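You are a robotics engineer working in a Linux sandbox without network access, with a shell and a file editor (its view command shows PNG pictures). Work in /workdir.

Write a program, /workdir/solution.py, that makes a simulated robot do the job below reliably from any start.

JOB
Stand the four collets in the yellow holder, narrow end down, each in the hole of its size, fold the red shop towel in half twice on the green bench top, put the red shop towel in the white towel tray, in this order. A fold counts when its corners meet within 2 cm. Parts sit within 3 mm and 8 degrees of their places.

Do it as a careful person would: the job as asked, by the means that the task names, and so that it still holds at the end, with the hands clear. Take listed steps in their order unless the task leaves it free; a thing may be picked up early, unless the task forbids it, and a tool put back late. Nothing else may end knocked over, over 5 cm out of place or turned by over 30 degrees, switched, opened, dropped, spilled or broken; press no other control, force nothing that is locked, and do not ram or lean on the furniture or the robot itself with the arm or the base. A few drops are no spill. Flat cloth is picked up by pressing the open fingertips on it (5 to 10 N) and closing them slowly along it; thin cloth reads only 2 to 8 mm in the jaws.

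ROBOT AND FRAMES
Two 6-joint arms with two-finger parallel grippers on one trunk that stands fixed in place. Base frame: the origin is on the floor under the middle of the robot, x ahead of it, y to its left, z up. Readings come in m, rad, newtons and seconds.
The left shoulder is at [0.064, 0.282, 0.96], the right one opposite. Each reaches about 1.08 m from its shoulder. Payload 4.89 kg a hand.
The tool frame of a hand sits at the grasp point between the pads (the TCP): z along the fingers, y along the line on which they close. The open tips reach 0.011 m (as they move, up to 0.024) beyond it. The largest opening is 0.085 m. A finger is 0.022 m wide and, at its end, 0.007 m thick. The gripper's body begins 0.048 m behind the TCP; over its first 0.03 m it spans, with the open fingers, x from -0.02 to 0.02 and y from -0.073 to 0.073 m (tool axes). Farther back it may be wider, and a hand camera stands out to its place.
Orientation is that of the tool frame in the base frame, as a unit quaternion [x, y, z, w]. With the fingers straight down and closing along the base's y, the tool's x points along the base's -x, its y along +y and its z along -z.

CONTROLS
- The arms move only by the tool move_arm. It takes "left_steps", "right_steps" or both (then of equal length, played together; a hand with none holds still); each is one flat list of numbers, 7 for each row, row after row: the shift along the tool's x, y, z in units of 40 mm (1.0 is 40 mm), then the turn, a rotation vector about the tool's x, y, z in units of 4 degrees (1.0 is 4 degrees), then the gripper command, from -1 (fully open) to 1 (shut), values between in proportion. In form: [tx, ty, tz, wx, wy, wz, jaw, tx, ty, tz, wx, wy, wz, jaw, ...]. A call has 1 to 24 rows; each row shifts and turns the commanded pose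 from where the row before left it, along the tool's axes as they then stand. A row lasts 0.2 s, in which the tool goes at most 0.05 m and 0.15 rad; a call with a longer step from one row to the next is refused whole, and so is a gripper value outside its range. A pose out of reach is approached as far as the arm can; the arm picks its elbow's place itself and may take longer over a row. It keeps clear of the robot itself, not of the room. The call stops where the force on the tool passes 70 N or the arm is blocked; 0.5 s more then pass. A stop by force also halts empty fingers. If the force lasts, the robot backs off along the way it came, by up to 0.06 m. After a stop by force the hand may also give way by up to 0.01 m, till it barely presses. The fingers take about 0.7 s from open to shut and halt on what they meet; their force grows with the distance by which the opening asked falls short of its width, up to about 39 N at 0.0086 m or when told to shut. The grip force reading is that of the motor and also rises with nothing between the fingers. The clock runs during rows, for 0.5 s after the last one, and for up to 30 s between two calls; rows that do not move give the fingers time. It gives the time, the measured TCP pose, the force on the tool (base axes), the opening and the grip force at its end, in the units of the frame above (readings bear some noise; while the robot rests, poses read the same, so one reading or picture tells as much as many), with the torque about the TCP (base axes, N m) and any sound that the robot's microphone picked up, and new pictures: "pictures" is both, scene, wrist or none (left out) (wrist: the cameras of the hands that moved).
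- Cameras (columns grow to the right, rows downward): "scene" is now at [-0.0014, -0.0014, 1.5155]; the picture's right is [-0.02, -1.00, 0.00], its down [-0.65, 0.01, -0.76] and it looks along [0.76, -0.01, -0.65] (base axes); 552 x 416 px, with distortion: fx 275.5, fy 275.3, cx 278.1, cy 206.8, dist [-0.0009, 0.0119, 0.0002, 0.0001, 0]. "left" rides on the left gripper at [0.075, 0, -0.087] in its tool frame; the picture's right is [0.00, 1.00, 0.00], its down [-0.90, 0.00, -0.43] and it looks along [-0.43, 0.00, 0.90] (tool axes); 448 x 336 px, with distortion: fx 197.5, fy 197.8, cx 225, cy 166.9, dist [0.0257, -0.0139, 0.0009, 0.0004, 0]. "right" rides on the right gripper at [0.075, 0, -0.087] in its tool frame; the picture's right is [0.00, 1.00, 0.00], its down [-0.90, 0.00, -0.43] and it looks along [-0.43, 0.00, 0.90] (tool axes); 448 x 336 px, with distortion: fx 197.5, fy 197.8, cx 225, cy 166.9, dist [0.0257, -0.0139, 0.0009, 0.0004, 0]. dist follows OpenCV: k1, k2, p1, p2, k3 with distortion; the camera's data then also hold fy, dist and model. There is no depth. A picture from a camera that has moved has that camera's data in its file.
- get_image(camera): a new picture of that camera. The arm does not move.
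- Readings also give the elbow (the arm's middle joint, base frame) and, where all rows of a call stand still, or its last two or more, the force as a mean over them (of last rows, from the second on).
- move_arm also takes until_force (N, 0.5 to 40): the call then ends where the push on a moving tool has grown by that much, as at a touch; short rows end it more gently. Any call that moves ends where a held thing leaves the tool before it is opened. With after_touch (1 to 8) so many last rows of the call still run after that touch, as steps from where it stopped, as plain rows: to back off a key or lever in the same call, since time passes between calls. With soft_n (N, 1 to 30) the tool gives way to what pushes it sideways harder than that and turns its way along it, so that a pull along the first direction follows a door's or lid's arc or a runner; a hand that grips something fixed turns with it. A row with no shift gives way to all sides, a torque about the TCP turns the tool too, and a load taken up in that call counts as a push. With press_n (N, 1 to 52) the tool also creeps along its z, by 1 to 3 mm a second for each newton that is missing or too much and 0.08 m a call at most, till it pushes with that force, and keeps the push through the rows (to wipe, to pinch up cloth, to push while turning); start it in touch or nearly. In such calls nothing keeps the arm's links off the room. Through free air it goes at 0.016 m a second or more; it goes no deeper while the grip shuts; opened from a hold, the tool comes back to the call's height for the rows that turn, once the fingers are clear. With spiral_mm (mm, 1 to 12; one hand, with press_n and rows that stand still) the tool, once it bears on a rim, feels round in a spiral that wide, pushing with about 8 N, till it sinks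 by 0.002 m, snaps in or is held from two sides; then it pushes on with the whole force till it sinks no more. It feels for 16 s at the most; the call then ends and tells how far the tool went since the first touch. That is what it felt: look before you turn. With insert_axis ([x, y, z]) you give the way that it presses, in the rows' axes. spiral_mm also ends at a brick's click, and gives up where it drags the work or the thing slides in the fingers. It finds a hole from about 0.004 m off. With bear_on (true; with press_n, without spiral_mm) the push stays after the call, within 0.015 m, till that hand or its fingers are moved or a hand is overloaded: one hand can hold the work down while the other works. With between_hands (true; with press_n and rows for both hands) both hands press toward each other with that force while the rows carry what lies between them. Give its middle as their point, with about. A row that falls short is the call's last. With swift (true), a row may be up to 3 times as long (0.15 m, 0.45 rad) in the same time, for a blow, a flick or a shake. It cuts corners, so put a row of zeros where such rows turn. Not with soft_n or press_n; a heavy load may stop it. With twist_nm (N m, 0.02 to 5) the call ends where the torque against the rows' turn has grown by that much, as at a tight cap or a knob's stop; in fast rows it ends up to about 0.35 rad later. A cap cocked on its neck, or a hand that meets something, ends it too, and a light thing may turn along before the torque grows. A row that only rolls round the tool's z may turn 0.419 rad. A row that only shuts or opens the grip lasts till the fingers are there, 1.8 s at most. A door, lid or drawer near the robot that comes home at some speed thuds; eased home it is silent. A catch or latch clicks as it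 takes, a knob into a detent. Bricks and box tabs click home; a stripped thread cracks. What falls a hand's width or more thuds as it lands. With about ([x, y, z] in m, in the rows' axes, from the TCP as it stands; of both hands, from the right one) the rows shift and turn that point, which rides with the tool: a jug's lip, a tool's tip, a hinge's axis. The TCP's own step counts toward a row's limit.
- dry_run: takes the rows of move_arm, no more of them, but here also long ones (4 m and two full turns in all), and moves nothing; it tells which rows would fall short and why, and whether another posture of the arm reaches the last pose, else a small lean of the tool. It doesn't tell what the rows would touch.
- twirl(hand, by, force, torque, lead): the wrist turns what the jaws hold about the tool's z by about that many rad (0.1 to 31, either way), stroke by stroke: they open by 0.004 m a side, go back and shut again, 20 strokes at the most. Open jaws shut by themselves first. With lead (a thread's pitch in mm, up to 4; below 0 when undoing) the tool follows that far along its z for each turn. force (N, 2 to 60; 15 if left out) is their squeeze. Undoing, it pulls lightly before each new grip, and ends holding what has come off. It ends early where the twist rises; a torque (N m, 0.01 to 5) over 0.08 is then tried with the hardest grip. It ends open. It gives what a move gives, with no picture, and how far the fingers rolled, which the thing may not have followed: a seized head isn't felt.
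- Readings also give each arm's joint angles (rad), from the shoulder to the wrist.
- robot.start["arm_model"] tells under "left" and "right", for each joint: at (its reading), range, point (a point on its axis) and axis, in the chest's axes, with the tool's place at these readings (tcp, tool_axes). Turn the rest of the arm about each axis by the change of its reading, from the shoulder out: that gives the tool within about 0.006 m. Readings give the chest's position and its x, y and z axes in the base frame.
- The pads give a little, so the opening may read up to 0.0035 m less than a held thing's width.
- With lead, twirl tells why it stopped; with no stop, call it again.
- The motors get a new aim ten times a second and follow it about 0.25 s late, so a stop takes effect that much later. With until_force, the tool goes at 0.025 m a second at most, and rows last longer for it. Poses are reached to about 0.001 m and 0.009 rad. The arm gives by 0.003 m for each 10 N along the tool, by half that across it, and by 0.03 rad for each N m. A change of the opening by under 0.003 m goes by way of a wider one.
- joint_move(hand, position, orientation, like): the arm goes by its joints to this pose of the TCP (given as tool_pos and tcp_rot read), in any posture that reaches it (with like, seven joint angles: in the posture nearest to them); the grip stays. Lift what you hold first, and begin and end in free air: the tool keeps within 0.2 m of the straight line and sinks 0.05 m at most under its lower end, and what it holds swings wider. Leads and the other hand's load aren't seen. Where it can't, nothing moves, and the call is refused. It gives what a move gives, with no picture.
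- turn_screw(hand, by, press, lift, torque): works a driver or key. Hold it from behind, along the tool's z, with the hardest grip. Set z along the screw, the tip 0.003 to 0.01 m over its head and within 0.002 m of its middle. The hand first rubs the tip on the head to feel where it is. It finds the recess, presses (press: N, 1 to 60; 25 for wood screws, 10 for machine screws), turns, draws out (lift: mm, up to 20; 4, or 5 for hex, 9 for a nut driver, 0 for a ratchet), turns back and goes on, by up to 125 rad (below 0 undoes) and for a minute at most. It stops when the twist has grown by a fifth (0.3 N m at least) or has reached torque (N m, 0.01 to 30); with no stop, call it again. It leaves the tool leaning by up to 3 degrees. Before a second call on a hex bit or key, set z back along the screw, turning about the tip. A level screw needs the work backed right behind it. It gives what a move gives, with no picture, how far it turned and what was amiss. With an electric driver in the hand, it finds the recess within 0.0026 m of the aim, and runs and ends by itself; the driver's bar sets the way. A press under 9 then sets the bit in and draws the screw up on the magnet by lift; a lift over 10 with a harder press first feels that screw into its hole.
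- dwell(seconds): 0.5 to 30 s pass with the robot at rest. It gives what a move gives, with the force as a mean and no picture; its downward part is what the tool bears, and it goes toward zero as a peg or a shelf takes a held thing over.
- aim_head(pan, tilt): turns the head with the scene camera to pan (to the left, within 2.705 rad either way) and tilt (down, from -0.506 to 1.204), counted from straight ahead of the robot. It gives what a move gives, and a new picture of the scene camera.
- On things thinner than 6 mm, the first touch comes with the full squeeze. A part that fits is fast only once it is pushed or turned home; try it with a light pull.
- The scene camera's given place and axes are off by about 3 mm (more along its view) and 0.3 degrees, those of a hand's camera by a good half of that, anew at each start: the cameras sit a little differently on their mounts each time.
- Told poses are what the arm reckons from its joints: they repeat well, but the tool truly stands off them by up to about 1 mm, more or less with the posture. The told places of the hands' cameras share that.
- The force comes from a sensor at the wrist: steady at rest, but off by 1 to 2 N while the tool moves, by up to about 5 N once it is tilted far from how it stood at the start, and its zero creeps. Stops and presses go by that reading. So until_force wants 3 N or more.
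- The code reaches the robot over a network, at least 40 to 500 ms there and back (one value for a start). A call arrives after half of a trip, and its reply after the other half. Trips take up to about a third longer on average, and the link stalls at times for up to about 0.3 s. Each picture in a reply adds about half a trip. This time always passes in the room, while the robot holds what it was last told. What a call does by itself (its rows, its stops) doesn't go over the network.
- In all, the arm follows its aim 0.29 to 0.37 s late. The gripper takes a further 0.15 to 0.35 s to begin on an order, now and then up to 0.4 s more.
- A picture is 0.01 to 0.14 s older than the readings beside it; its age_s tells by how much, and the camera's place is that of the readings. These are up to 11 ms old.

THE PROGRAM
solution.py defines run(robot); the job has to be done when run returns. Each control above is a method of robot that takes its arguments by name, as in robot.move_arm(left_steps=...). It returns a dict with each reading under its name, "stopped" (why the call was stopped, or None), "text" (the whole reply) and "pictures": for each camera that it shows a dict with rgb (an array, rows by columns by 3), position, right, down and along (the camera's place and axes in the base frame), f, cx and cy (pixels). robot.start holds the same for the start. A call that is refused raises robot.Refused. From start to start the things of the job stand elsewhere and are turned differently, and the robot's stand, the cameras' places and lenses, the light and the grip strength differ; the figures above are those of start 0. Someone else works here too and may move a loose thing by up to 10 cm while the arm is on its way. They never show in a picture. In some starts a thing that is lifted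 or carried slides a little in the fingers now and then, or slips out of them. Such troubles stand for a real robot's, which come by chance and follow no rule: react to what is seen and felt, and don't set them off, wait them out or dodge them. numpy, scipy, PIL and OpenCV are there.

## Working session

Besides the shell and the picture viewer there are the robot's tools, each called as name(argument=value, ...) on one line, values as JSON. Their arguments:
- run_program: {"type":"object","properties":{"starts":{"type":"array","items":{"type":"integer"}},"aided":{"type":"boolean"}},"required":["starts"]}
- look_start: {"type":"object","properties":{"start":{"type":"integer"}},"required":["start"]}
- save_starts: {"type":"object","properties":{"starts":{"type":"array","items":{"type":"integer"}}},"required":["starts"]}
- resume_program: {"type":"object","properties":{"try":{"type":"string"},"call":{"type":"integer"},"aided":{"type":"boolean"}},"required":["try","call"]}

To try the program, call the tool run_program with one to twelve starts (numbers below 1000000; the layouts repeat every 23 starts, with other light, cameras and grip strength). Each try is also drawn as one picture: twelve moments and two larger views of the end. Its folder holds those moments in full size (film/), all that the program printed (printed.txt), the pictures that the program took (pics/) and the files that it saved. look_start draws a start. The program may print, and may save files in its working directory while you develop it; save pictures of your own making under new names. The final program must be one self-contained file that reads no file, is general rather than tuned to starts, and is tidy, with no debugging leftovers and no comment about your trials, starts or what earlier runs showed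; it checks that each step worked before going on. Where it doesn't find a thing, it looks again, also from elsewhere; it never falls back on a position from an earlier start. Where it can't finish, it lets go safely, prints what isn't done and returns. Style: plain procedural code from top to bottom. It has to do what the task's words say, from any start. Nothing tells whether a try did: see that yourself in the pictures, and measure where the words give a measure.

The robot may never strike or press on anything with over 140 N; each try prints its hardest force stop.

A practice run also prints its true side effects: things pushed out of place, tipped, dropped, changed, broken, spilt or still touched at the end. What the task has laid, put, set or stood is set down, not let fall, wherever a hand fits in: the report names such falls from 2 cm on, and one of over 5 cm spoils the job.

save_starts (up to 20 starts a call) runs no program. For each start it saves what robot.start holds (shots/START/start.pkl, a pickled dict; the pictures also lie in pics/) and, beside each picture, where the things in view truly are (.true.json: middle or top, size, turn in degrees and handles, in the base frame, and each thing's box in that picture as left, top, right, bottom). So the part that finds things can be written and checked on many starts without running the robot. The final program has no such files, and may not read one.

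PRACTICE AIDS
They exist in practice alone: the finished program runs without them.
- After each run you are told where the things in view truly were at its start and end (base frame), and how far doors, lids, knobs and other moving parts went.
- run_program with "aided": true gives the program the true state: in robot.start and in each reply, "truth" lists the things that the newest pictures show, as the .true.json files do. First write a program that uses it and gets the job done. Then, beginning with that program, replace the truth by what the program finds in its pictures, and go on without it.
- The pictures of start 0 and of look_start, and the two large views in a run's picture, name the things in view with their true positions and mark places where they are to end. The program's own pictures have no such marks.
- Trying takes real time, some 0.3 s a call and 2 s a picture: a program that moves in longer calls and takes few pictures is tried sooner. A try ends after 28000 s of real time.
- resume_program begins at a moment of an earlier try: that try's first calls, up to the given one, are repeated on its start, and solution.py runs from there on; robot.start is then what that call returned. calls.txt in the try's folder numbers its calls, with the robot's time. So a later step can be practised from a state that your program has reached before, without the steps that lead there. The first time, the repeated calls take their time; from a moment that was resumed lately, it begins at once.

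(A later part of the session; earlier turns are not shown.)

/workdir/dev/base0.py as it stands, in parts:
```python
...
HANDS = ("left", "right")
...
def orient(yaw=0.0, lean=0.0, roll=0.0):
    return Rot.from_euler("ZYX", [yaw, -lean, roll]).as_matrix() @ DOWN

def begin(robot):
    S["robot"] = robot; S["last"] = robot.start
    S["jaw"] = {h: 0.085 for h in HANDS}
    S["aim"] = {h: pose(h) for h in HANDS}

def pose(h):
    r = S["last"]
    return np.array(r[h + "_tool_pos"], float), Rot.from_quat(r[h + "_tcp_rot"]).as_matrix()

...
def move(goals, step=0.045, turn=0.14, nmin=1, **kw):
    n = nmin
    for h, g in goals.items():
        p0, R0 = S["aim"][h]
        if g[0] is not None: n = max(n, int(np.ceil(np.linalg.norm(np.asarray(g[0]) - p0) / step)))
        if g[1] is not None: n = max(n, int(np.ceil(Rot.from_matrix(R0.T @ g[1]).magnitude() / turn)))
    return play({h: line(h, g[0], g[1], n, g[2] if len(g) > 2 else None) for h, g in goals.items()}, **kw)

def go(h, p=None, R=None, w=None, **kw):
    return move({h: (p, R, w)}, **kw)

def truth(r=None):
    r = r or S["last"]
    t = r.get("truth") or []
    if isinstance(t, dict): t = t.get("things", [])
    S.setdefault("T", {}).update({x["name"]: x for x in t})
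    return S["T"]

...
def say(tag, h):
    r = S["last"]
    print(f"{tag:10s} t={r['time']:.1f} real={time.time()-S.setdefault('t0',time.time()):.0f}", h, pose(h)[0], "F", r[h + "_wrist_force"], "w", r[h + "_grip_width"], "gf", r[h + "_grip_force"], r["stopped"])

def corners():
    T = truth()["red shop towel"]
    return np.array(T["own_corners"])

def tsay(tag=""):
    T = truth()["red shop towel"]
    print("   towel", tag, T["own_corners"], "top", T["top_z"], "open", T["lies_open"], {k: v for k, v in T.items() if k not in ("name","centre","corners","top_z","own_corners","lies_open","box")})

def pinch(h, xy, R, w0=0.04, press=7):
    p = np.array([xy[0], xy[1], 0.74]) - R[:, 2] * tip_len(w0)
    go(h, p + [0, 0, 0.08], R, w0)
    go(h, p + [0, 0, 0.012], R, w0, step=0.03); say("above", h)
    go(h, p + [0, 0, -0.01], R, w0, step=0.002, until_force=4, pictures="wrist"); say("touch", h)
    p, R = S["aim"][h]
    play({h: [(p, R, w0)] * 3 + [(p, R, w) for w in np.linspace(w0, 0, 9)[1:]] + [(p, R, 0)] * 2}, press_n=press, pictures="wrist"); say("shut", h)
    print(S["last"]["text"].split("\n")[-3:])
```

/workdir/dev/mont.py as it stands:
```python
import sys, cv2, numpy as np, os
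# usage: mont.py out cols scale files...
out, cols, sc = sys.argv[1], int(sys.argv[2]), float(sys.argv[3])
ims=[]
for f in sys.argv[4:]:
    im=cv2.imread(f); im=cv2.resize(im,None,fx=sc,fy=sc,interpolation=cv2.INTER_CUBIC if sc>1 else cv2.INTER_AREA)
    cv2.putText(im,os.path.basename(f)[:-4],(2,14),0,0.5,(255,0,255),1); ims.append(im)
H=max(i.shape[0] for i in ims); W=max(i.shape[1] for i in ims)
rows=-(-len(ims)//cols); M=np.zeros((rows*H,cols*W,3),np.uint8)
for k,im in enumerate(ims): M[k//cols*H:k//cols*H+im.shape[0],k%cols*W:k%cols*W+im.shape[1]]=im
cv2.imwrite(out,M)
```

View /workdir/v/a.png

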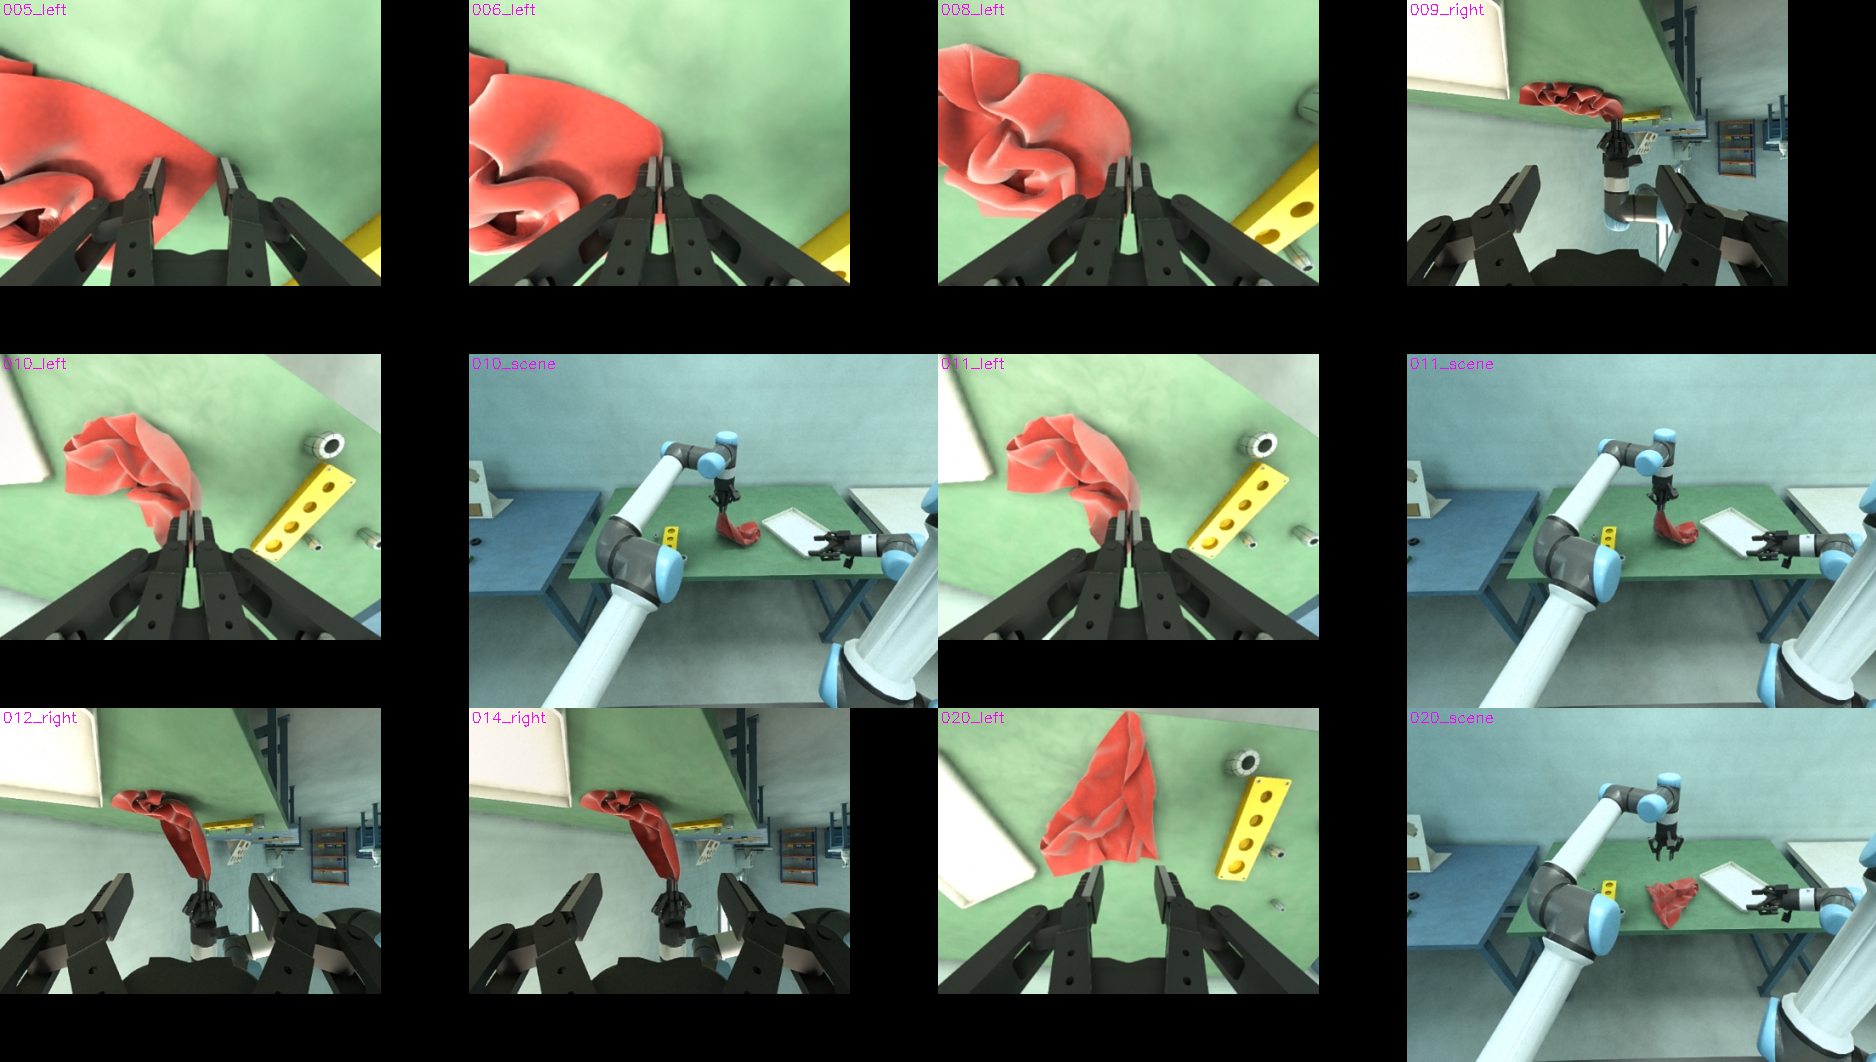

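```bash
cd /workdir && python3 - <<'EOF'
import pickle, numpy as np
np.set_printoptions(precision=4,suppress=True)
d=pickle.load(open('shots/0/start.pkl','rb'))
for h in ('left','right'):
    m=d['arm_model'][h]; P=np.array(m['point']); A=np.array(m['axis'])
    n=A[1]
    def inpl(v): return v-n*(v@n)
    print(h,'upper',np.linalg.norm(inpl(P[3]-P[1])),'fore',np.linalg.norm(inpl(P[4]-P[3])),'lat',(P[6]-P[0])@n,'d5',(P[6]-P[4])@A[5],'d6',P[5][2]-m['tcp'][2])
EOF
cat >> dev/base0.py <<'EOF'

def spare(h, p, R):
    side = 1 if h == "left" else -1
    w = np.asarray(p) - 0.242 * R[:, 2] - [0.06, 0.42 * side, 0.96]
    pan = np.arctan2(w[1], w[0]) + side * np.arcsin(min(1, 0.134 / np.hypot(w[0], w[1])))
    n = np.array([-np.sin(pan), np.cos(pan), 0])
    a = np.cross(R[:, 2], n); a /= np.linalg.norm(a)
    return 0.817 - np.linalg.norm(w - n * (w @ n) - 0.1 * a)

def tilt(R, toward, ang):
    ax = np.array([toward[1], -toward[0], 0.0]); ax /= np.linalg.norm(ax)
    return Rot.from_rotvec(ax * ang).as_matrix() @ R
EOF
cat dev/base0.py > /tmp/t.py; cat >> /tmp/t.py <<'EOF'
print(spare('left',[0.7929,-0.0886,0.9644],orient(0.46,0)))
for z in (0.765,0.9,1.08,1.2):
  print('z',z)
  for lean in (0,15,30,45,60,75,90):
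    o=[]
    for y in (0.4,0.3,0.2,0.1,0,-0.1,-0.2,-0.3):
        xs=[x for x in np.arange(0.3,1.3,0.005) if spare('left',[x,y,z],orient(np.arctan2(y-0.3,x),np.radians(lean)))>0.01]
        o.append(max(xs) if xs else 0)
    print('  lean',lean,np.round(o,2))
EOF
python3 /tmp/t.py
```

```text
left upper 0.42497273631371835 fore 0.3920248032044627 lat -0.13404915 d5 0.10000719999999999 d6 0.242
right upper 0.4250419152993378 fore 0.3919959275752145 lat 0.13399636 d5 -0.10001981000000001 d6 0.24209999999999998
-0.002866174709777236
z 0.765
  lean 0 [0.98 0.97 0.95 0.92 0.87 0.81 0.73 0.63]
  lean 15 [1.04 1.03 1.01 0.98 0.94 0.89 0.81 0.72]
  lean 30 [1.08 1.08 1.06 1.03 0.99 0.94 0.87 0.79]
  lean 45 [1.11 1.11 1.09 1.06 1.02 0.97 0.91 0.83]
  lean 60 [1.12 1.11 1.1  1.07 1.03 0.98 0.92 0.84]
  lean 75 [1.1  1.1  1.08 1.05 1.01 0.96 0.9  0.81]
  lean 90 [1.06 1.06 1.04 1.01 0.97 0.92 0.85 0.76]
z 0.9
  lean 0 [0.96 0.95 0.93 0.9  0.85 0.79 0.71 0.59]
  lean 15 [1.02 1.01 1.   0.97 0.93 0.87 0.8  0.7 ]
  lean 30 [1.08 1.07 1.05 1.03 0.99 0.93 0.87 0.78]
  lean 45 [1.12 1.11 1.09 1.07 1.03 0.98 0.92 0.83]
  lean 60 [1.13 1.13 1.11 1.09 1.05 1.   0.94 0.86]
  lean 75 [1.13 1.12 1.11 1.08 1.04 0.99 0.93 0.85]
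  lean 90 [1.1  1.1  1.08 1.05 1.01 0.96 0.9  0.81]
z 1.08
  lean 0 [0.89 0.88 0.86 0.83 0.78 0.71 0.61 0.48]
  lean 15 [0.97 0.96 0.94 0.91 0.86 0.8  0.72 0.61]
  lean 30 [1.03 1.03 1.01 0.98 0.94 0.88 0.81 0.72]
  lean 45 [1.09 1.08 1.06 1.04 1.   0.95 0.88 0.79]
  lean 60 [1.12 1.11 1.1  1.07 1.03 0.98 0.92 0.84]
  lean 75 [1.13 1.12 1.11 1.08 1.04 1.   0.93 0.85]
  lean 90 [1.12 1.11 1.09 1.07 1.03 0.98 0.92 0.83]
z 1.2
  lean 0 [0.82 0.81 0.79 0.75 0.69 0.61 0.5  0.3 ]
  lean 15 [0.9  0.89 0.87 0.84 0.79 0.72 0.63 0.5 ]
  lean 30 [0.98 0.97 0.95 0.92 0.88 0.82 0.74 0.63]
  lean 45 [1.04 1.04 1.02 0.99 0.95 0.89 0.82 0.73]
  lean 60 [1.09 1.08 1.06 1.04 1.   0.95 0.88 0.79]
  lean 75 [1.11 1.1  1.09 1.06 1.02 0.97 0.91 0.82]
  lean 90 [1.11 1.1  1.08 1.06 1.02 0.97 0.9  0.82]
```

```bash
cd /workdir && cat > dev/e3.py <<'EOF'
def run(robot):
    begin(robot)
    C = corners(); tsay()
    cen = np.array(truth()["red shop towel"]["centre"])
    y0 = cen[1]+0.02
    go("right", [0.7, -0.42, 0.95], orient(1.0, 1.1))
    d = (cen - C[3])[:2]; d /= np.linalg.norm(d)
    yaw = np.arctan2(d[1], d[0]) + np.pi / 2
    R = orient(yaw, 0)
    pinch("left", C[3][:2] + d * 0.03, R)
    p = pose("left")[0]
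    go("left", p + [0, 0, 0.05], step=0.015)
    go("left", [0.92, y0, 1.21], tilt(R,[1,-0.3],0.9), step=0.03); say("lift", "left")
    go("left", nmin=5, pictures="scene"); tsay()
    truth(robot.get_image(camera="right")); tsay()
    go("left", [1.0, y0, 1.15], step=0.02); say("lay", "left")
    go("left", [0.66, y0, 0.79], R, step=0.02, pictures="scene"); say("lay", "left"); tsay()
    go("left", w=0.04, nmin=3)
    go("left", [0.66, y0, 0.9])
    go("left", [0.84, y0, 1.0], orient(0,0), pictures="wrist"); say("lay", "left"); tsay()
EOF
sed -i 's/, until_force=4, pictures="wrist")/, until_force=4)/; s/press_n=press, pictures="wrist")/press_n=press)/; /split("\\n")\[-3:\]/d' dev/base0.py
cat dev/base0.py dev/e3.py > solution.py
```

```text
(no output)
```

run_program(starts=[1,5,14,15], aided=true)

```text
start 1: the program ran to its end; ended at 35 s after 15 calls; force stops 0; side effects: none; picture: runs/006_start1/film.png
truly, at the start (base frame, m): large collet middle [0.742, 0.373, 0.763], turned -153.0 degrees; medium collet middle [0.937, 0.158, 0.76], turned -174.0 degrees; small collet middle [0.744, 0.462, 0.757], turned -78.0 degrees; tiny collet middle [0.67, 0.219, 0.756], turned 106.0 degrees; red shop towel middle [0.872, -0.086, 0.76], its own corners [[0.856, -0.143, 0.741], [0.96, -0.179, 0.777], [0.938, -0.047, 0.741], [0.765, 0.034, 0.741]], 29% lying open; green bench top top [0.97, -0.05, 0.74], turned -90.0 degrees; white towel tray top [0.913, -0.442, 0.744], turned -68.0 degrees
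truly, at the end (base frame, m): large collet middle [0.742, 0.373, 0.763], turned -153.0 degrees; medium collet middle [0.937, 0.158, 0.76], turned -174.0 degrees; tiny collet middle [0.67, 0.219, 0.756], turned 106.0 degrees; red shop towel middle [0.843, -0.082, 0.754], its own corners [[0.844, -0.09, 0.741], [1.02, -0.057, 0.742], [0.817, 0.047, 0.741], [0.664, -0.057, 0.741]], 42% lying open; green bench top top [0.97, -0.05, 0.74], turned -90.0 degrees; white towel tray top [0.913, -0.442, 0.744], turned -68.0 degrees; white towel tray middle [0.913, -0.442, 0.755], turned -68.0 degrees
   towel  [[0.856, -0.143, 0.741], [0.96, -0.179, 0.777], [0.938, -0.047, 0.741], [0.765, 0.034, 0.741]] top 0.811 open 0.29 {}
above      t=7.4 real=-0 left [0.7856 0.0118 0.7735] F [-0.2, 0.1, 0.3] w 0.0403 gf 0.0 None
touch      t=9.6 real=3 left [0.786  0.0119 0.7645] F [-0.6, 0.2, 2.5] w 0.0407 gf 0.1 stopped in row 8 (left hand): the force on the tool changed by as much as was asked; the commanded pose now lies on the row's line, as far along as the tool got
shut       t=15.2 real=12 left [0.786  0.012  0.7659] F [-1.5, 0.1, 6.0] w 0.0019 gf 40.2 None
lift       t=20.4 real=24 left [ 0.9214 -0.0679  1.2083] F [-2.5, 1.7, 5.4] w 0.0019 gf 40.5 None
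   towel  [[0.922, -0.061, 0.825], [1.016, -0.051, 0.741], [0.969, 0.006, 0.964], [0.949, -0.069, 1.183]] top 1.212 open 0.14 {}
   towel  [[0.922, -0.061, 0.825], [1.016, -0.051, 0.741], [0.969, 0.006, 0.964], [0.949, -0.069, 1.183]] top 1.212 open 0.14 {}
lay        t=23.7 real=33 left [ 0.9548 -0.0668  1.182 ] F [-2.3, 1.5, 5.9] w 0.0019 gf 41.5 None
lay        t=30.2 real=47 left [ 0.6601 -0.0663  0.7899] F [-0.1, 0.0, 0.4] w 0.0019 gf 40.8 None
   towel  [[0.844, -0.09, 0.741], [1.02, -0.057, 0.742], [0.817, 0.047, 0.741], [0.659, -0.06, 0.753]] top 0.784 open 0.41 {}
lay        t=35.2 real=52 left [ 0.8005 -0.0656  0.977 ] F [-0.6, -0.1, -0.5] w 0.0399 gf 0.2 None
   towel  [[0.844, -0.09, 0.741], [1.02, -0.057, 0.742], [0.817, 0.047, 0.741], [0.664, -0.057, 0.741]] top 0.784 open 0.42 {}

start 5: the program ran to its end; ended at 38 s after 15 calls; force stops 0; side effects: none; picture: runs/006_start5/film.png
truly, at the start (base frame, m): large collet middle [0.929, 0.417, 0.763], turned 61.0 degrees; medium collet middle [0.966, 0.35, 0.76], turned 91.0 degrees; small collet middle [0.701, 0.311, 0.757], turned -153.0 degrees; tiny collet middle [0.849, 0.327, 0.756], turned -30.0 degrees; red shop towel middle [0.947, 0.004, 0.76], its own corners [[0.93, -0.048, 0.741], [1.032, -0.095, 0.777], [0.982, -0.041, 0.769], [0.861, 0.135, 0.741]], 25% lying open; green bench top top [0.97, -0.05, 0.74], turned -90.0 degrees; white towel tray top [0.783, -0.327, 0.744], turned -92.0 degrees; white towel tray middle [0.783, -0.327, 0.755], turned -92.0 degrees
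truly, at the end (base frame, m): large collet middle [0.929, 0.417, 0.763], turned 61.0 degrees; medium collet middle [0.966, 0.35, 0.76], turned 91.0 degrees; small collet middle [0.701, 0.311, 0.757], turned -153.0 degrees; tiny collet middle [0.849, 0.327, 0.756], turned -30.0 degrees; red shop towel middle [0.858, 0.013, 0.754], its own corners [[0.957, 0.033, 0.741], [1.005, -0.001, 0.741], [0.892, 0.107, 0.741], [0.666, 0.023, 0.741]], 43% lying open; green bench top top [0.97, -0.05, 0.74], turned -90.0 degrees; white towel tray top [0.783, -0.327, 0.744], turned -92.0 degrees; white towel tray middle [0.783, -0.327, 0.755], turned -92.0 degrees
   towel  [[0.93, -0.048, 0.741], [1.032, -0.095, 0.777], [0.982, -0.041, 0.769], [0.861, 0.135, 0.741]] top 0.809 open 0.25 {}
above      t=7.5 real=-0 left [0.8786 0.1099 0.7737] F [0.1, 0.2, 0.8] w 0.0401 gf 0.0 None
touch      t=9.9 real=4 left [0.8777 0.1103 0.7636] F [0.5, 0.0, 1.0] w 0.0401 gf 0.2 stopped in row 8 (left hand): the force on the tool changed by as much as was asked; the commanded pose now lies on the row's line, as far along as the tool got
shut       t=15.4 real=14 left [0.8782 0.11   0.765 ] F [0.1, 0.4, 7.0] w 0.0025 gf 22.1 None
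lift       t=20.8 real=27 left [0.9188 0.0242 1.2098] F [-0.9, -2.3, -2.8] w 0.0025 gf 21.8 None
   towel  [[0.91, 0.034, 0.829], [1.02, 0.035, 0.741], [0.951, 0.099, 0.967], [0.947, 0.023, 1.186]] top 1.216 open 0.14 {}
   towel  [[0.91, 0.034, 0.829], [1.02, 0.035, 0.741], [0.951, 0.099, 0.967], [0.947, 0.023, 1.186]] top 1.216 open 0.14 {}
lay        t=25.2 real=36 left [1.0001 0.0239 1.1506] F [-1.6, -2.4, -2.1] w 0.0025 gf 21.6 None
lay        t=32.0 real=51 left [0.6604 0.0234 0.7898] F [0.0, -0.2, 0.4] w 0.0025 gf 22.0 None
   towel  [[0.957, 0.034, 0.741], [1.005, -0.001, 0.741], [0.892, 0.107, 0.741], [0.661, 0.03, 0.753]] top 0.789 open 0.41 {}
lay        t=38.0 real=57 left [0.8398 0.0241 0.9996] F [0.5, -0.1, -0.1] w 0.0405 gf 0.0 None
   towel  [[0.957, 0.033, 0.741], [1.005, -0.001, 0.741], [0.892, 0.107, 0.741], [0.666, 0.023, 0.741]] top 0.788 open 0.43 {}

start 14: the program ran to its end; ended at 37 s after 15 calls; force stops 0; side effects: none; picture: runs/006_start14/film.png
truly, at the start (base frame, m): large collet middle [0.679, 0.345, 0.763], turned -150.0 degrees; medium collet middle [0.937, 0.264, 0.76], turned 172.0 degrees; small collet middle [0.834, 0.304, 0.757], turned -104.0 degrees; tiny collet middle [0.715, 0.287, 0.756], turned 104.0 degrees; red shop towel middle [0.888, -0.071, 0.759], its own corners [[0.896, -0.115, 0.741], [1.009, -0.1, 0.777], [0.927, -0.092, 0.772], [0.777, 0.02, 0.741]], 23% lying open; green bench top top [0.97, -0.1, 0.74], turned -90.0 degrees; white towel tray top [0.881, -0.411, 0.744], turned -80.0 degrees; white towel tray middle [0.881, -0.411, 0.755], turned -80.0 degrees
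truly, at the end (base frame, m): large collet middle [0.679, 0.345, 0.763], turned -150.0 degrees; medium collet middle [0.937, 0.264, 0.76], turned 172.0 degrees; small collet middle [0.834, 0.304, 0.757], turned -104.0 degrees; tiny collet middle [0.715, 0.287, 0.756], turned 104.0 degrees; red shop towel middle [0.882, -0.067, 0.756], its own corners [[0.896, -0.115, 0.741], [1.009, -0.101, 0.777], [0.912, -0.079, 0.784], [0.768, 0.032, 0.741]], 26% lying open; green bench top top [0.97, -0.1, 0.74], turned -90.0 degrees; white towel tray top [0.881, -0.411, 0.744], turned -80.0 degrees; white towel tray middle [0.881, -0.411, 0.755], turned -80.0 degrees
   towel  [[0.896, -0.115, 0.741], [1.009, -0.1, 0.777], [0.927, -0.092, 0.772], [0.777, 0.02, 0.741]] top 0.806 open 0.23 {}
above      t=9.1 real=-0 left [0.7995 0.0011 0.7737] F [-0.3, 0.1, 0.8] w 0.0399 gf 0.0 None
touch      t=11.2 real=4 left [ 0.8003 -0.0002  0.7656] F [0.1, 0.3, 2.4] w 0.0399 gf 0.3 stopped in row 7 (left hand): the force on the tool changed by as much as was asked; the commanded pose now lies on the row's line, as far along as the tool got
shut       t=15.6 real=15 left [ 0.8006 -0.0002  0.7669] F [1.6, 0.6, 7.8] w 0.0 gf 28.0 None
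lift       t=20.9 real=20 left [ 0.9181 -0.05    1.2131] F [-0.3, -0.6, -1.3] w 0.0 gf 28.5 None
   towel  [[0.896, -0.115, 0.741], [1.009, -0.101, 0.777], [0.912, -0.079, 0.784], [0.768, 0.032, 0.741]] top 0.791 open 0.26 {}
   towel  [[0.896, -0.115, 0.741], [1.009, -0.101, 0.777], [0.912, -0.079, 0.784], [0.768, 0.032, 0.741]] top 0.791 open 0.26 {}
lay        t=24.9 real=25 left [ 0.9719 -0.0505  1.1694] F [0.5, -0.7, -0.7] w 0.0 gf 28.3 None
lay        t=31.5 real=30 left [ 0.6603 -0.051   0.7897] F [0.5, 0.7, 0.7] w 0.0 gf 28.1 None
   towel  [[0.896, -0.115, 0.741], [1.009, -0.101, 0.777], [0.912, -0.079, 0.784], [0.768, 0.032, 0.741]] top 0.791 open 0.26 {}
lay        t=37.1 real=34 left [ 0.8076 -0.0515  0.982 ] F [1.1, 0.4, 0.4] w 0.0399 gf 0.1 None
   towel  [[0.896, -0.115, 0.741], [1.009, -0.101, 0.777], [0.912, -0.079, 0.784], [0.768, 0.032, 0.741]] top 0.791 open 0.26 {}

start 15: the program ran to its end; ended at 36 s after 15 calls; force stops 0; side effects: none; picture: runs/006_start15/film.png
truly, at the start (base frame, m): large collet middle [0.915, 0.491, 0.763], turned -46.0 degrees; medium collet middle [0.908, 0.383, 0.76], turned -51.0 degrees; small collet middle [0.717, 0.488, 0.757], turned 31.0 degrees; tiny collet middle [0.848, 0.375, 0.756], turned -143.0 degrees; red shop towel middle [0.906, 0.046, 0.759], its own corners [[0.88, 0.0, 0.741], [0.973, -0.063, 0.776], [0.894, -0.008, 0.783], [0.828, 0.183, 0.741]], 24% lying open; green bench top top [0.97, 0.0, 0.74], turned -90.0 degrees; white towel tray top [0.817, -0.246, 0.744], turned -100.0 degrees
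truly, at the end (base frame, m): large collet middle [0.915, 0.491, 0.763], turned -46.0 degrees; medium collet middle [0.908, 0.383, 0.76], turned -51.0 degrees; small collet middle [0.717, 0.488, 0.757], turned 31.0 degrees; tiny collet middle [0.848, 0.375, 0.756], turned -143.0 degrees; red shop towel middle [0.847, 0.06, 0.755], its own corners [[0.917, 0.051, 0.742], [0.939, 0.099, 0.741], [0.875, 0.121, 0.741], [0.652, 0.075, 0.741]], 33% lying open; green bench top top [0.97, 0.0, 0.74], turned -90.0 degrees; white towel tray top [0.817, -0.246, 0.744], turned -100.0 degrees; white towel tray middle [0.817, -0.246, 0.755], turned -100.0 degrees
   towel  [[0.88, 0.0, 0.741], [0.973, -0.063, 0.776], [0.894, -0.008, 0.783], [0.828, 0.183, 0.741]] top 0.805 open 0.24 {}
above      t=7.3 real=-0 left [0.8433 0.1577 0.7744] F [-0.3, -0.4, 0.9] w 0.04 gf 0.1 None
touch      t=9.7 real=3 left [0.843  0.1574 0.7642] F [-0.7, -0.1, 1.6] w 0.04 gf 0.3 stopped in row 9 (left hand): the force on the tool changed by as much as was asked; the commanded pose now lies on the row's line, as far along as the tool got
shut       t=15.4 real=14 left [0.8433 0.1575 0.7657] F [1.0, -0.2, 7.5] w 0.0019 gf 42.4 None
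lift       t=20.4 real=25 left [0.9194 0.0657 1.2091] F [-0.9, -1.4, 0.2] w 0.0019 gf 41.9 None
   towel  [[0.93, 0.07, 0.825], [1.001, 0.091, 0.741], [0.974, 0.113, 0.967], [0.948, 0.065, 1.185]] top 1.216 open 0.13 {}
   towel  [[0.93, 0.07, 0.825], [1.001, 0.091, 0.741], [0.974, 0.113, 0.967], [0.948, 0.065, 1.185]] top 1.216 open 0.13 {}
lay        t=24.2 real=34 left [1.0002 0.0662 1.1507] F [-0.5, -1.7, 0.7] w 0.0019 gf 42.4 None
lay        t=30.7 real=47 left [0.6602 0.0652 0.7888] F [0.1, 0.1, 0.3] w 0.0019 gf 41.2 None
   towel  [[0.917, 0.051, 0.742], [0.939, 0.099, 0.741], [0.872, 0.121, 0.741], [0.661, 0.073, 0.752]] top 0.792 open 0.32 {}
lay        t=35.5 real=53 left [0.8402 0.0658 0.9993] F [-0.2, -0.1, 0.0] w 0.04 gf 0.0 None
   towel  [[0.917, 0.051, 0.742], [0.939, 0.099, 0.741], [0.875, 0.121, 0.741], [0.652, 0.075, 0.741]] top 0.79 open 0.33 {}
```

```bash
cd /workdir; ls runs; f=""; for d in $(ls -d runs/* | tail -4); do f="$f $(ls $d/pics/*.png | sed -n 4,7p)"; done; python3 dev/mont.py v/a.png 4 0.85 $f
```

```text
002_start1
004_start0
005_start0
006_start1
006_start14
006_start15
006_start5
```

View /workdir/v/a.png

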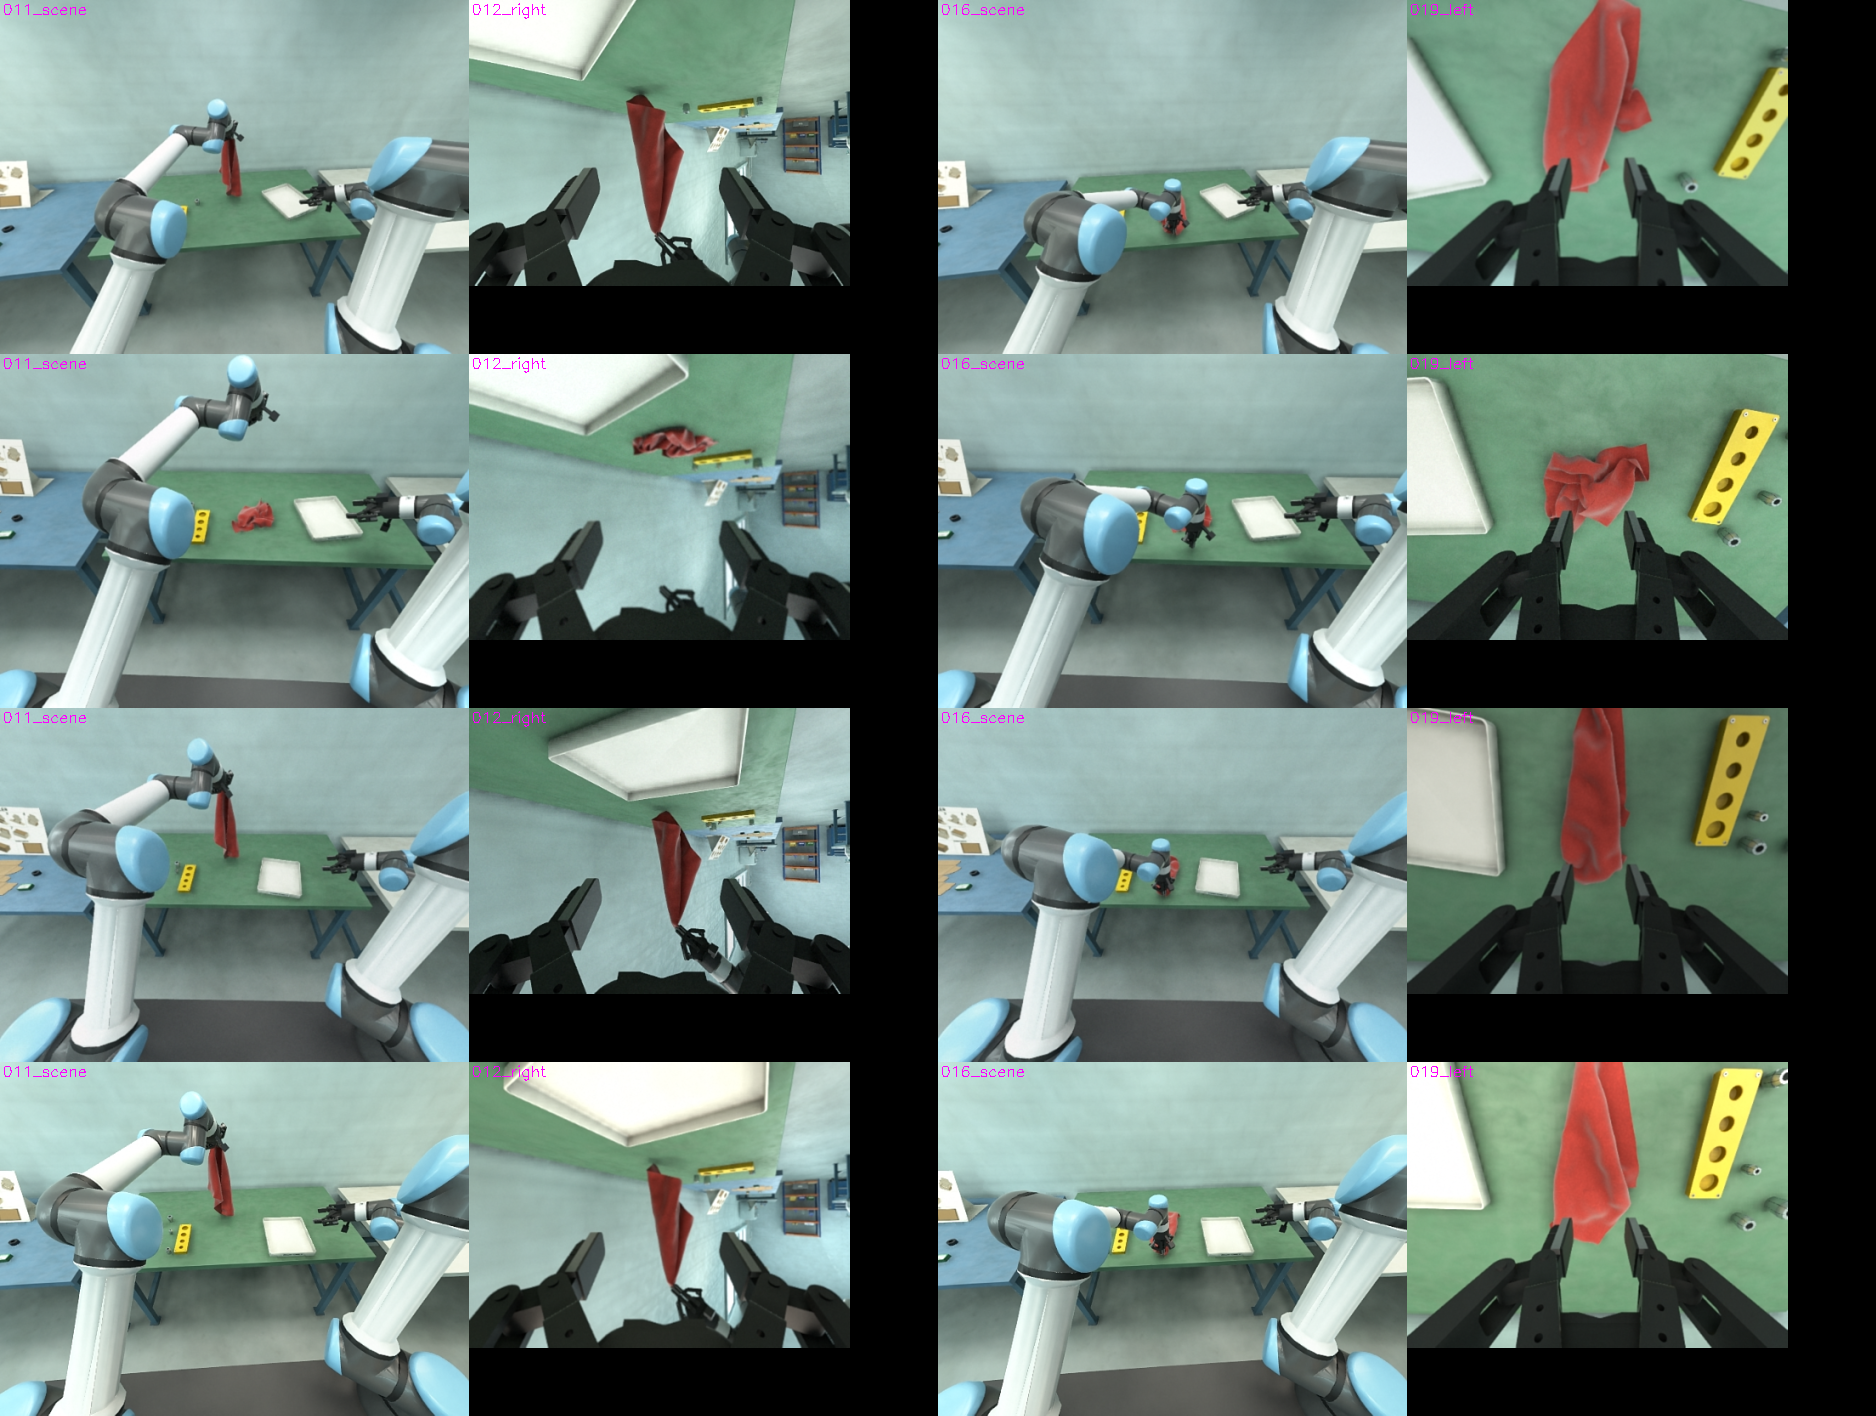

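```bash
cd /workdir && cat > dev/e4.py <<'EOF'
def run(robot):
    begin(robot)
    C = corners()
    cen = np.array(truth()["red shop towel"]["centre"])
    y0 = cen[1]+0.03
    go("right", [0.62, -0.35, 0.95], orient(1.0, 1.1))
    d = (cen - C[3])[:2]; d /= np.linalg.norm(d)
    yaw = np.arctan2(d[1], d[0]) + np.pi / 2
    R = orient(yaw, 0)
    pinch("left", C[3][:2] + d * 0.025, R, w0=0.035)
    p = pose("left")[0]
    go("left", p + [0, 0, 0.05], step=0.015)
    go("left", [0.78, y0+0.08, 1.22], tilt(orient(-0.5,0),[1,-0.3],0.4), step=0.03)
    RL = tilt(orient(-np.pi/2,0),[1,-0.5],0.4)
    go("left", None, RL); say("lift", "left")
    go("left", nmin=8, pictures="scene"); tsay()
    truth(robot.get_image(camera="right"))
    C = corners()
    u = C[2]-C[3]; print(u, np.linalg.norm(u)); L=np.linalg.norm(u)
    yaw = np.clip(np.arctan2(-u[1], -u[0]), 0.3, 1.9)
    R = orient(yaw, 1.25)
    g = C[2] - u/L*0.015 - R[:,2]*0.002
    go("right", g - R[:,2]*0.08, R, 0.06, pictures="both")
    go("right", g, R, 0.06, step=0.015, pictures="wrist"); tsay()
    go("right", None, None, 0.0, pictures="wrist"); say("grip","right"); tsay()
    span = L-0.035
    RR = tilt(orient(np.pi/2,0),[1,0.5],0.4)
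    mid = np.array([0.8,y0,1.18])
    move({"left": (mid+[0,span/2,0], RL), "right": (mid-[0,span/2,0], RR)}, step=0.02, turn=0.1, pictures="scene"); tsay(); say("up","right"); say("up","left")
    def both(x,z,lean,**kw):
        return move({h: ([x,y0+s*span/2,z], tilt(orient(-s*np.pi/2,0.3),[1,0],lean)) for h,s in (("left",1),("right",-1))}, **kw)
    both(1.03,1.14,0.95, step=0.02,turn=0.1); say("far","right"); say("far","left")
    go("left", nmin=5, pictures="scene"); tsay()
    both(1.03,1.11,0.95, step=0.01)
    both(0.68,0.785,0.7, step=0.015); tsay()
    both(0.65,0.775,0.7, step=0.015, pictures="both"); tsay()
    move({h:(None,None,0.02) for h in HANDS}, nmin=3)
    both(0.60,0.80,0.7, step=0.015)
    move({"left":([0.6,0.4,1.0],orient(0,0),0.085),"right":([0.6,-0.4,1.0],orient(0,0),0.085)})
    go("right", [0.93, y0, 1.02], orient(0,0.3), pictures="wrist"); tsay()
EOF
cat dev/base0.py dev/e4.py > solution.py
```

```text
(no output)
```

run_program(starts=[1,14], aided=true)

```text
start 1: the program ran to its end; ended at 69 s after 24 calls; force stops 0; side effects: none; picture: runs/007_start1/film.png
truly, at the start (base frame, m): large collet middle [0.742, 0.373, 0.763], turned -153.0 degrees; medium collet middle [0.937, 0.158, 0.76], turned -174.0 degrees; small collet middle [0.744, 0.462, 0.757], turned -78.0 degrees; tiny collet middle [0.67, 0.219, 0.756], turned 106.0 degrees; red shop towel middle [0.872, -0.086, 0.76], its own corners [[0.856, -0.143, 0.741], [0.96, -0.179, 0.777], [0.938, -0.047, 0.741], [0.765, 0.034, 0.741]], 29% lying open; green bench top top [0.97, -0.05, 0.74], turned -90.0 degrees; white towel tray top [0.913, -0.442, 0.744], turned -68.0 degrees
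truly, at the end (base frame, m): large collet middle [0.742, 0.373, 0.763], turned -153.0 degrees; medium collet middle [0.937, 0.158, 0.76], turned -174.0 degrees; small collet middle [0.744, 0.462, 0.757], turned -78.0 degrees; tiny collet middle [0.67, 0.219, 0.756], turned 106.0 degrees; red shop towel middle [0.722, -0.13, 0.755], its own corners [[0.85, -0.127, 0.741], [0.846, -0.209, 0.741], [0.767, -0.2, 0.764], [0.662, 0.033, 0.78]], 28% lying open; green bench top top [0.97, -0.05, 0.74], turned -90.0 degrees
above      t=7.2 real=-0 left [0.782  0.0164 0.775 ] F [-0.3, 0.2, 0.6] w 0.0357 gf 0.1 None
touch      t=9.5 real=3 left [0.7822 0.0156 0.765 ] F [-0.4, 0.2, 1.9] w 0.0357 gf 0.6 stopped in row 9 (left hand): the force on the tool changed by as much as was asked; the commanded pose now lies on the row's line, as far along as the tool got
shut       t=19.8 real=22 left [0.7823 0.0154 0.7659] F [0.2, 0.8, 7.7] w 0.0023 gf 40.5 None
lift       t=27.2 real=43 left [0.779  0.0242 1.2202] F [-1.4, 0.5, 2.7] w 0.0023 gf 40.7 None
   towel  [[0.848, 0.028, 0.842], [0.731, -0.017, 0.741], [0.78, 0.021, 0.976], [0.798, 0.012, 1.19]] top 1.211 open 0.16 {}
[-0.018  0.009 -0.214] 0.21494417879998515
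   towel  [[0.836, 0.031, 0.844], [0.793, 0.006, 0.741], [0.818, -0.019, 0.97], [0.798, 0.012, 1.19]] top 1.211 open 0.12 {}
grip       t=38.9 real=71 right [0.7792 0.0203 0.9922] F [-0.7, -1.5, 0.0] w 0.0019 gf 40.6 None
   towel  [[0.895, 0.04, 0.854], [0.809, 0.006, 0.746], [0.735, -0.063, 0.966], [0.798, 0.012, 1.19]] top 1.211 open 0.15 {}
   towel  [[0.813, -0.142, 0.966], [0.798, -0.203, 0.939], [0.819, -0.206, 1.077], [0.818, 0.022, 1.15]] top 1.188 open 0.15 {}
up         t=42.8 real=91 right [ 0.7997 -0.1465  1.1785] F [-0.6, -0.1, -0.3] w 0.0019 gf 40.4 None
up         t=42.8 real=91 left [0.7998 0.0346 1.1807] F [-1.5, 0.3, 3.3] w 0.0023 gf 40.6 None
far        t=46.0 real=107 right [ 1.0299 -0.1464  1.1415] F [-0.9, -1.2, -0.7] w 0.0019 gf 40.7 None
far        t=46.0 real=107 left [1.0296 0.0337 1.1406] F [-3.3, 1.5, 6.7] w 0.0023 gf 40.6 None
   towel  [[1.05, -0.13, 0.941], [1.069, -0.186, 0.908], [1.083, -0.196, 1.038], [1.06, 0.018, 1.13]] top 1.149 open 0.15 {}
   towel  [[0.879, -0.126, 0.741], [0.873, -0.202, 0.741], [0.797, -0.2, 0.762], [0.706, 0.018, 0.767]] top 0.797 open 0.27 {}
   towel  [[0.85, -0.127, 0.741], [0.845, -0.209, 0.741], [0.767, -0.2, 0.764], [0.678, 0.018, 0.757]] top 0.792 open 0.27 {}
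   towel  [[0.85, -0.127, 0.741], [0.846, -0.209, 0.741], [0.767, -0.2, 0.764], [0.662, 0.033, 0.78]] top 0.791 open 0.28 {}

start 14: the program ran to its end; ended at 63 s after 24 calls; force stops 0; side effects: none; picture: runs/007_start14/film.png
truly, at the start (base frame, m): large collet middle [0.679, 0.345, 0.763], turned -150.0 degrees; medium collet middle [0.937, 0.264, 0.76], turned 172.0 degrees; small collet middle [0.834, 0.304, 0.757], turned -104.0 degrees; tiny collet middle [0.715, 0.287, 0.756], turned 104.0 degrees; red shop towel middle [0.888, -0.071, 0.759], its own corners [[0.896, -0.115, 0.741], [1.009, -0.1, 0.777], [0.927, -0.092, 0.772], [0.777, 0.02, 0.741]], 23% lying open; green bench top top [0.97, -0.1, 0.74], turned -90.0 degrees; white towel tray top [0.881, -0.411, 0.744], turned -80.0 degrees; white towel tray middle [0.881, -0.411, 0.755], turned -80.0 degrees
truly, at the end (base frame, m): large collet middle [0.679, 0.345, 0.763], turned -150.0 degrees; medium collet middle [0.937, 0.264, 0.76], turned 172.0 degrees; small collet middle [0.834, 0.304, 0.757], turned -104.0 degrees; tiny collet middle [0.715, 0.287, 0.756], turned 104.0 degrees; red shop towel middle [0.881, -0.065, 0.756], its own corners [[0.896, -0.115, 0.741], [1.01, -0.1, 0.777], [0.904, -0.076, 0.781], [0.76, 0.034, 0.741]], 26% lying open; green bench top top [0.97, -0.1, 0.74], turned -90.0 degrees; white towel tray top [0.905, -0.363, 0.744], turned -80.0 degrees; white towel tray middle [0.905, -0.363, 0.755], turned -80.0 degrees
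above      t=7.6 real=-0 left [0.7963 0.0043 0.7749] F [-0.2, 0.4, 0.8] w 0.0353 gf 0.0 None
touch      t=9.5 real=4 left [0.7973 0.0043 0.7695] F [-0.3, 0.3, 2.4] w 0.0353 gf 0.0 stopped in row 6 (left hand): the force on the tool changed by as much as was asked; the commanded pose now lies on the row's line, as far along as the tool got
shut       t=14.5 real=14 left [0.7966 0.0044 0.7686] F [0.9, 0.0, 6.9] w 0.0 gf 28.1 None
lift       t=22.2 real=22 left [0.7807 0.0388 1.22  ] F [0.4, 0.6, 0.2] w 0.0 gf 28.6 None
   towel  [[0.896, -0.115, 0.741], [1.01, -0.1, 0.777], [0.904, -0.076, 0.781], [0.76, 0.034, 0.741]] top 0.793 open 0.26 {}
[ 0.144 -0.11   0.04 ] 0.18556939402821795
   towel  [[0.896, -0.115, 0.741], [1.01, -0.1, 0.777], [0.904, -0.076, 0.781], [0.76, 0.034, 0.741]] top 0.793 open 0.26 {}
grip       t=31.3 real=35 right [ 0.9004 -0.1259  0.8137] F [-5.5, -6.5, 29.5] w 0.0 gf 24.9 None
   towel  [[0.896, -0.115, 0.741], [1.01, -0.1, 0.777], [0.904, -0.076, 0.781], [0.76, 0.034, 0.741]] top 0.793 open 0.26 {}
   towel  [[0.896, -0.115, 0.741], [1.01, -0.1, 0.777], [0.904, -0.076, 0.781], [0.76, 0.034, 0.741]] top 0.793 open 0.26 {}
up         t=36.0 real=41 right [ 0.8014 -0.1517  1.1691] F [-0.3, -1.1, -0.5] w 0.0 gf 25.2 None
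up         t=36.0 real=41 left [0.8    0.0341 1.1785] F [0.1, -0.3, 0.2] w 0.0 gf 28.6 None
far        t=39.4 real=43 right [ 1.0299 -0.1166  1.1398] F [-2.4, -3.4, 0.2] w 0.0 gf 24.6 None
far        t=39.4 real=43 left [1.03   0.0355 1.1392] F [0.5, -0.6, -1.7] w 0.0 gf 28.2 None
   towel  [[0.896, -0.115, 0.741], [1.01, -0.1, 0.777], [0.904, -0.076, 0.781], [0.76, 0.034, 0.741]] top 0.793 open 0.26 {}
   towel  [[0.896, -0.115, 0.741], [1.01, -0.1, 0.777], [0.904, -0.076, 0.781], [0.76, 0.034, 0.741]] top 0.793 open 0.26 {}
   towel  [[0.896, -0.115, 0.741], [1.01, -0.1, 0.777], [0.904, -0.076, 0.781], [0.76, 0.034, 0.741]] top 0.793 open 0.26 {}
   towel  [[0.896, -0.115, 0.741], [1.01, -0.1, 0.777], [0.904, -0.076, 0.781], [0.76, 0.034, 0.741]] top 0.793 open 0.26 {}
```

```bash
cd /workdir; python3 dev/mont.py v/a.png 4 0.85 $(ls runs/007_start1/pics/*.png | tail -n +4)
```

```text
(no output)
```

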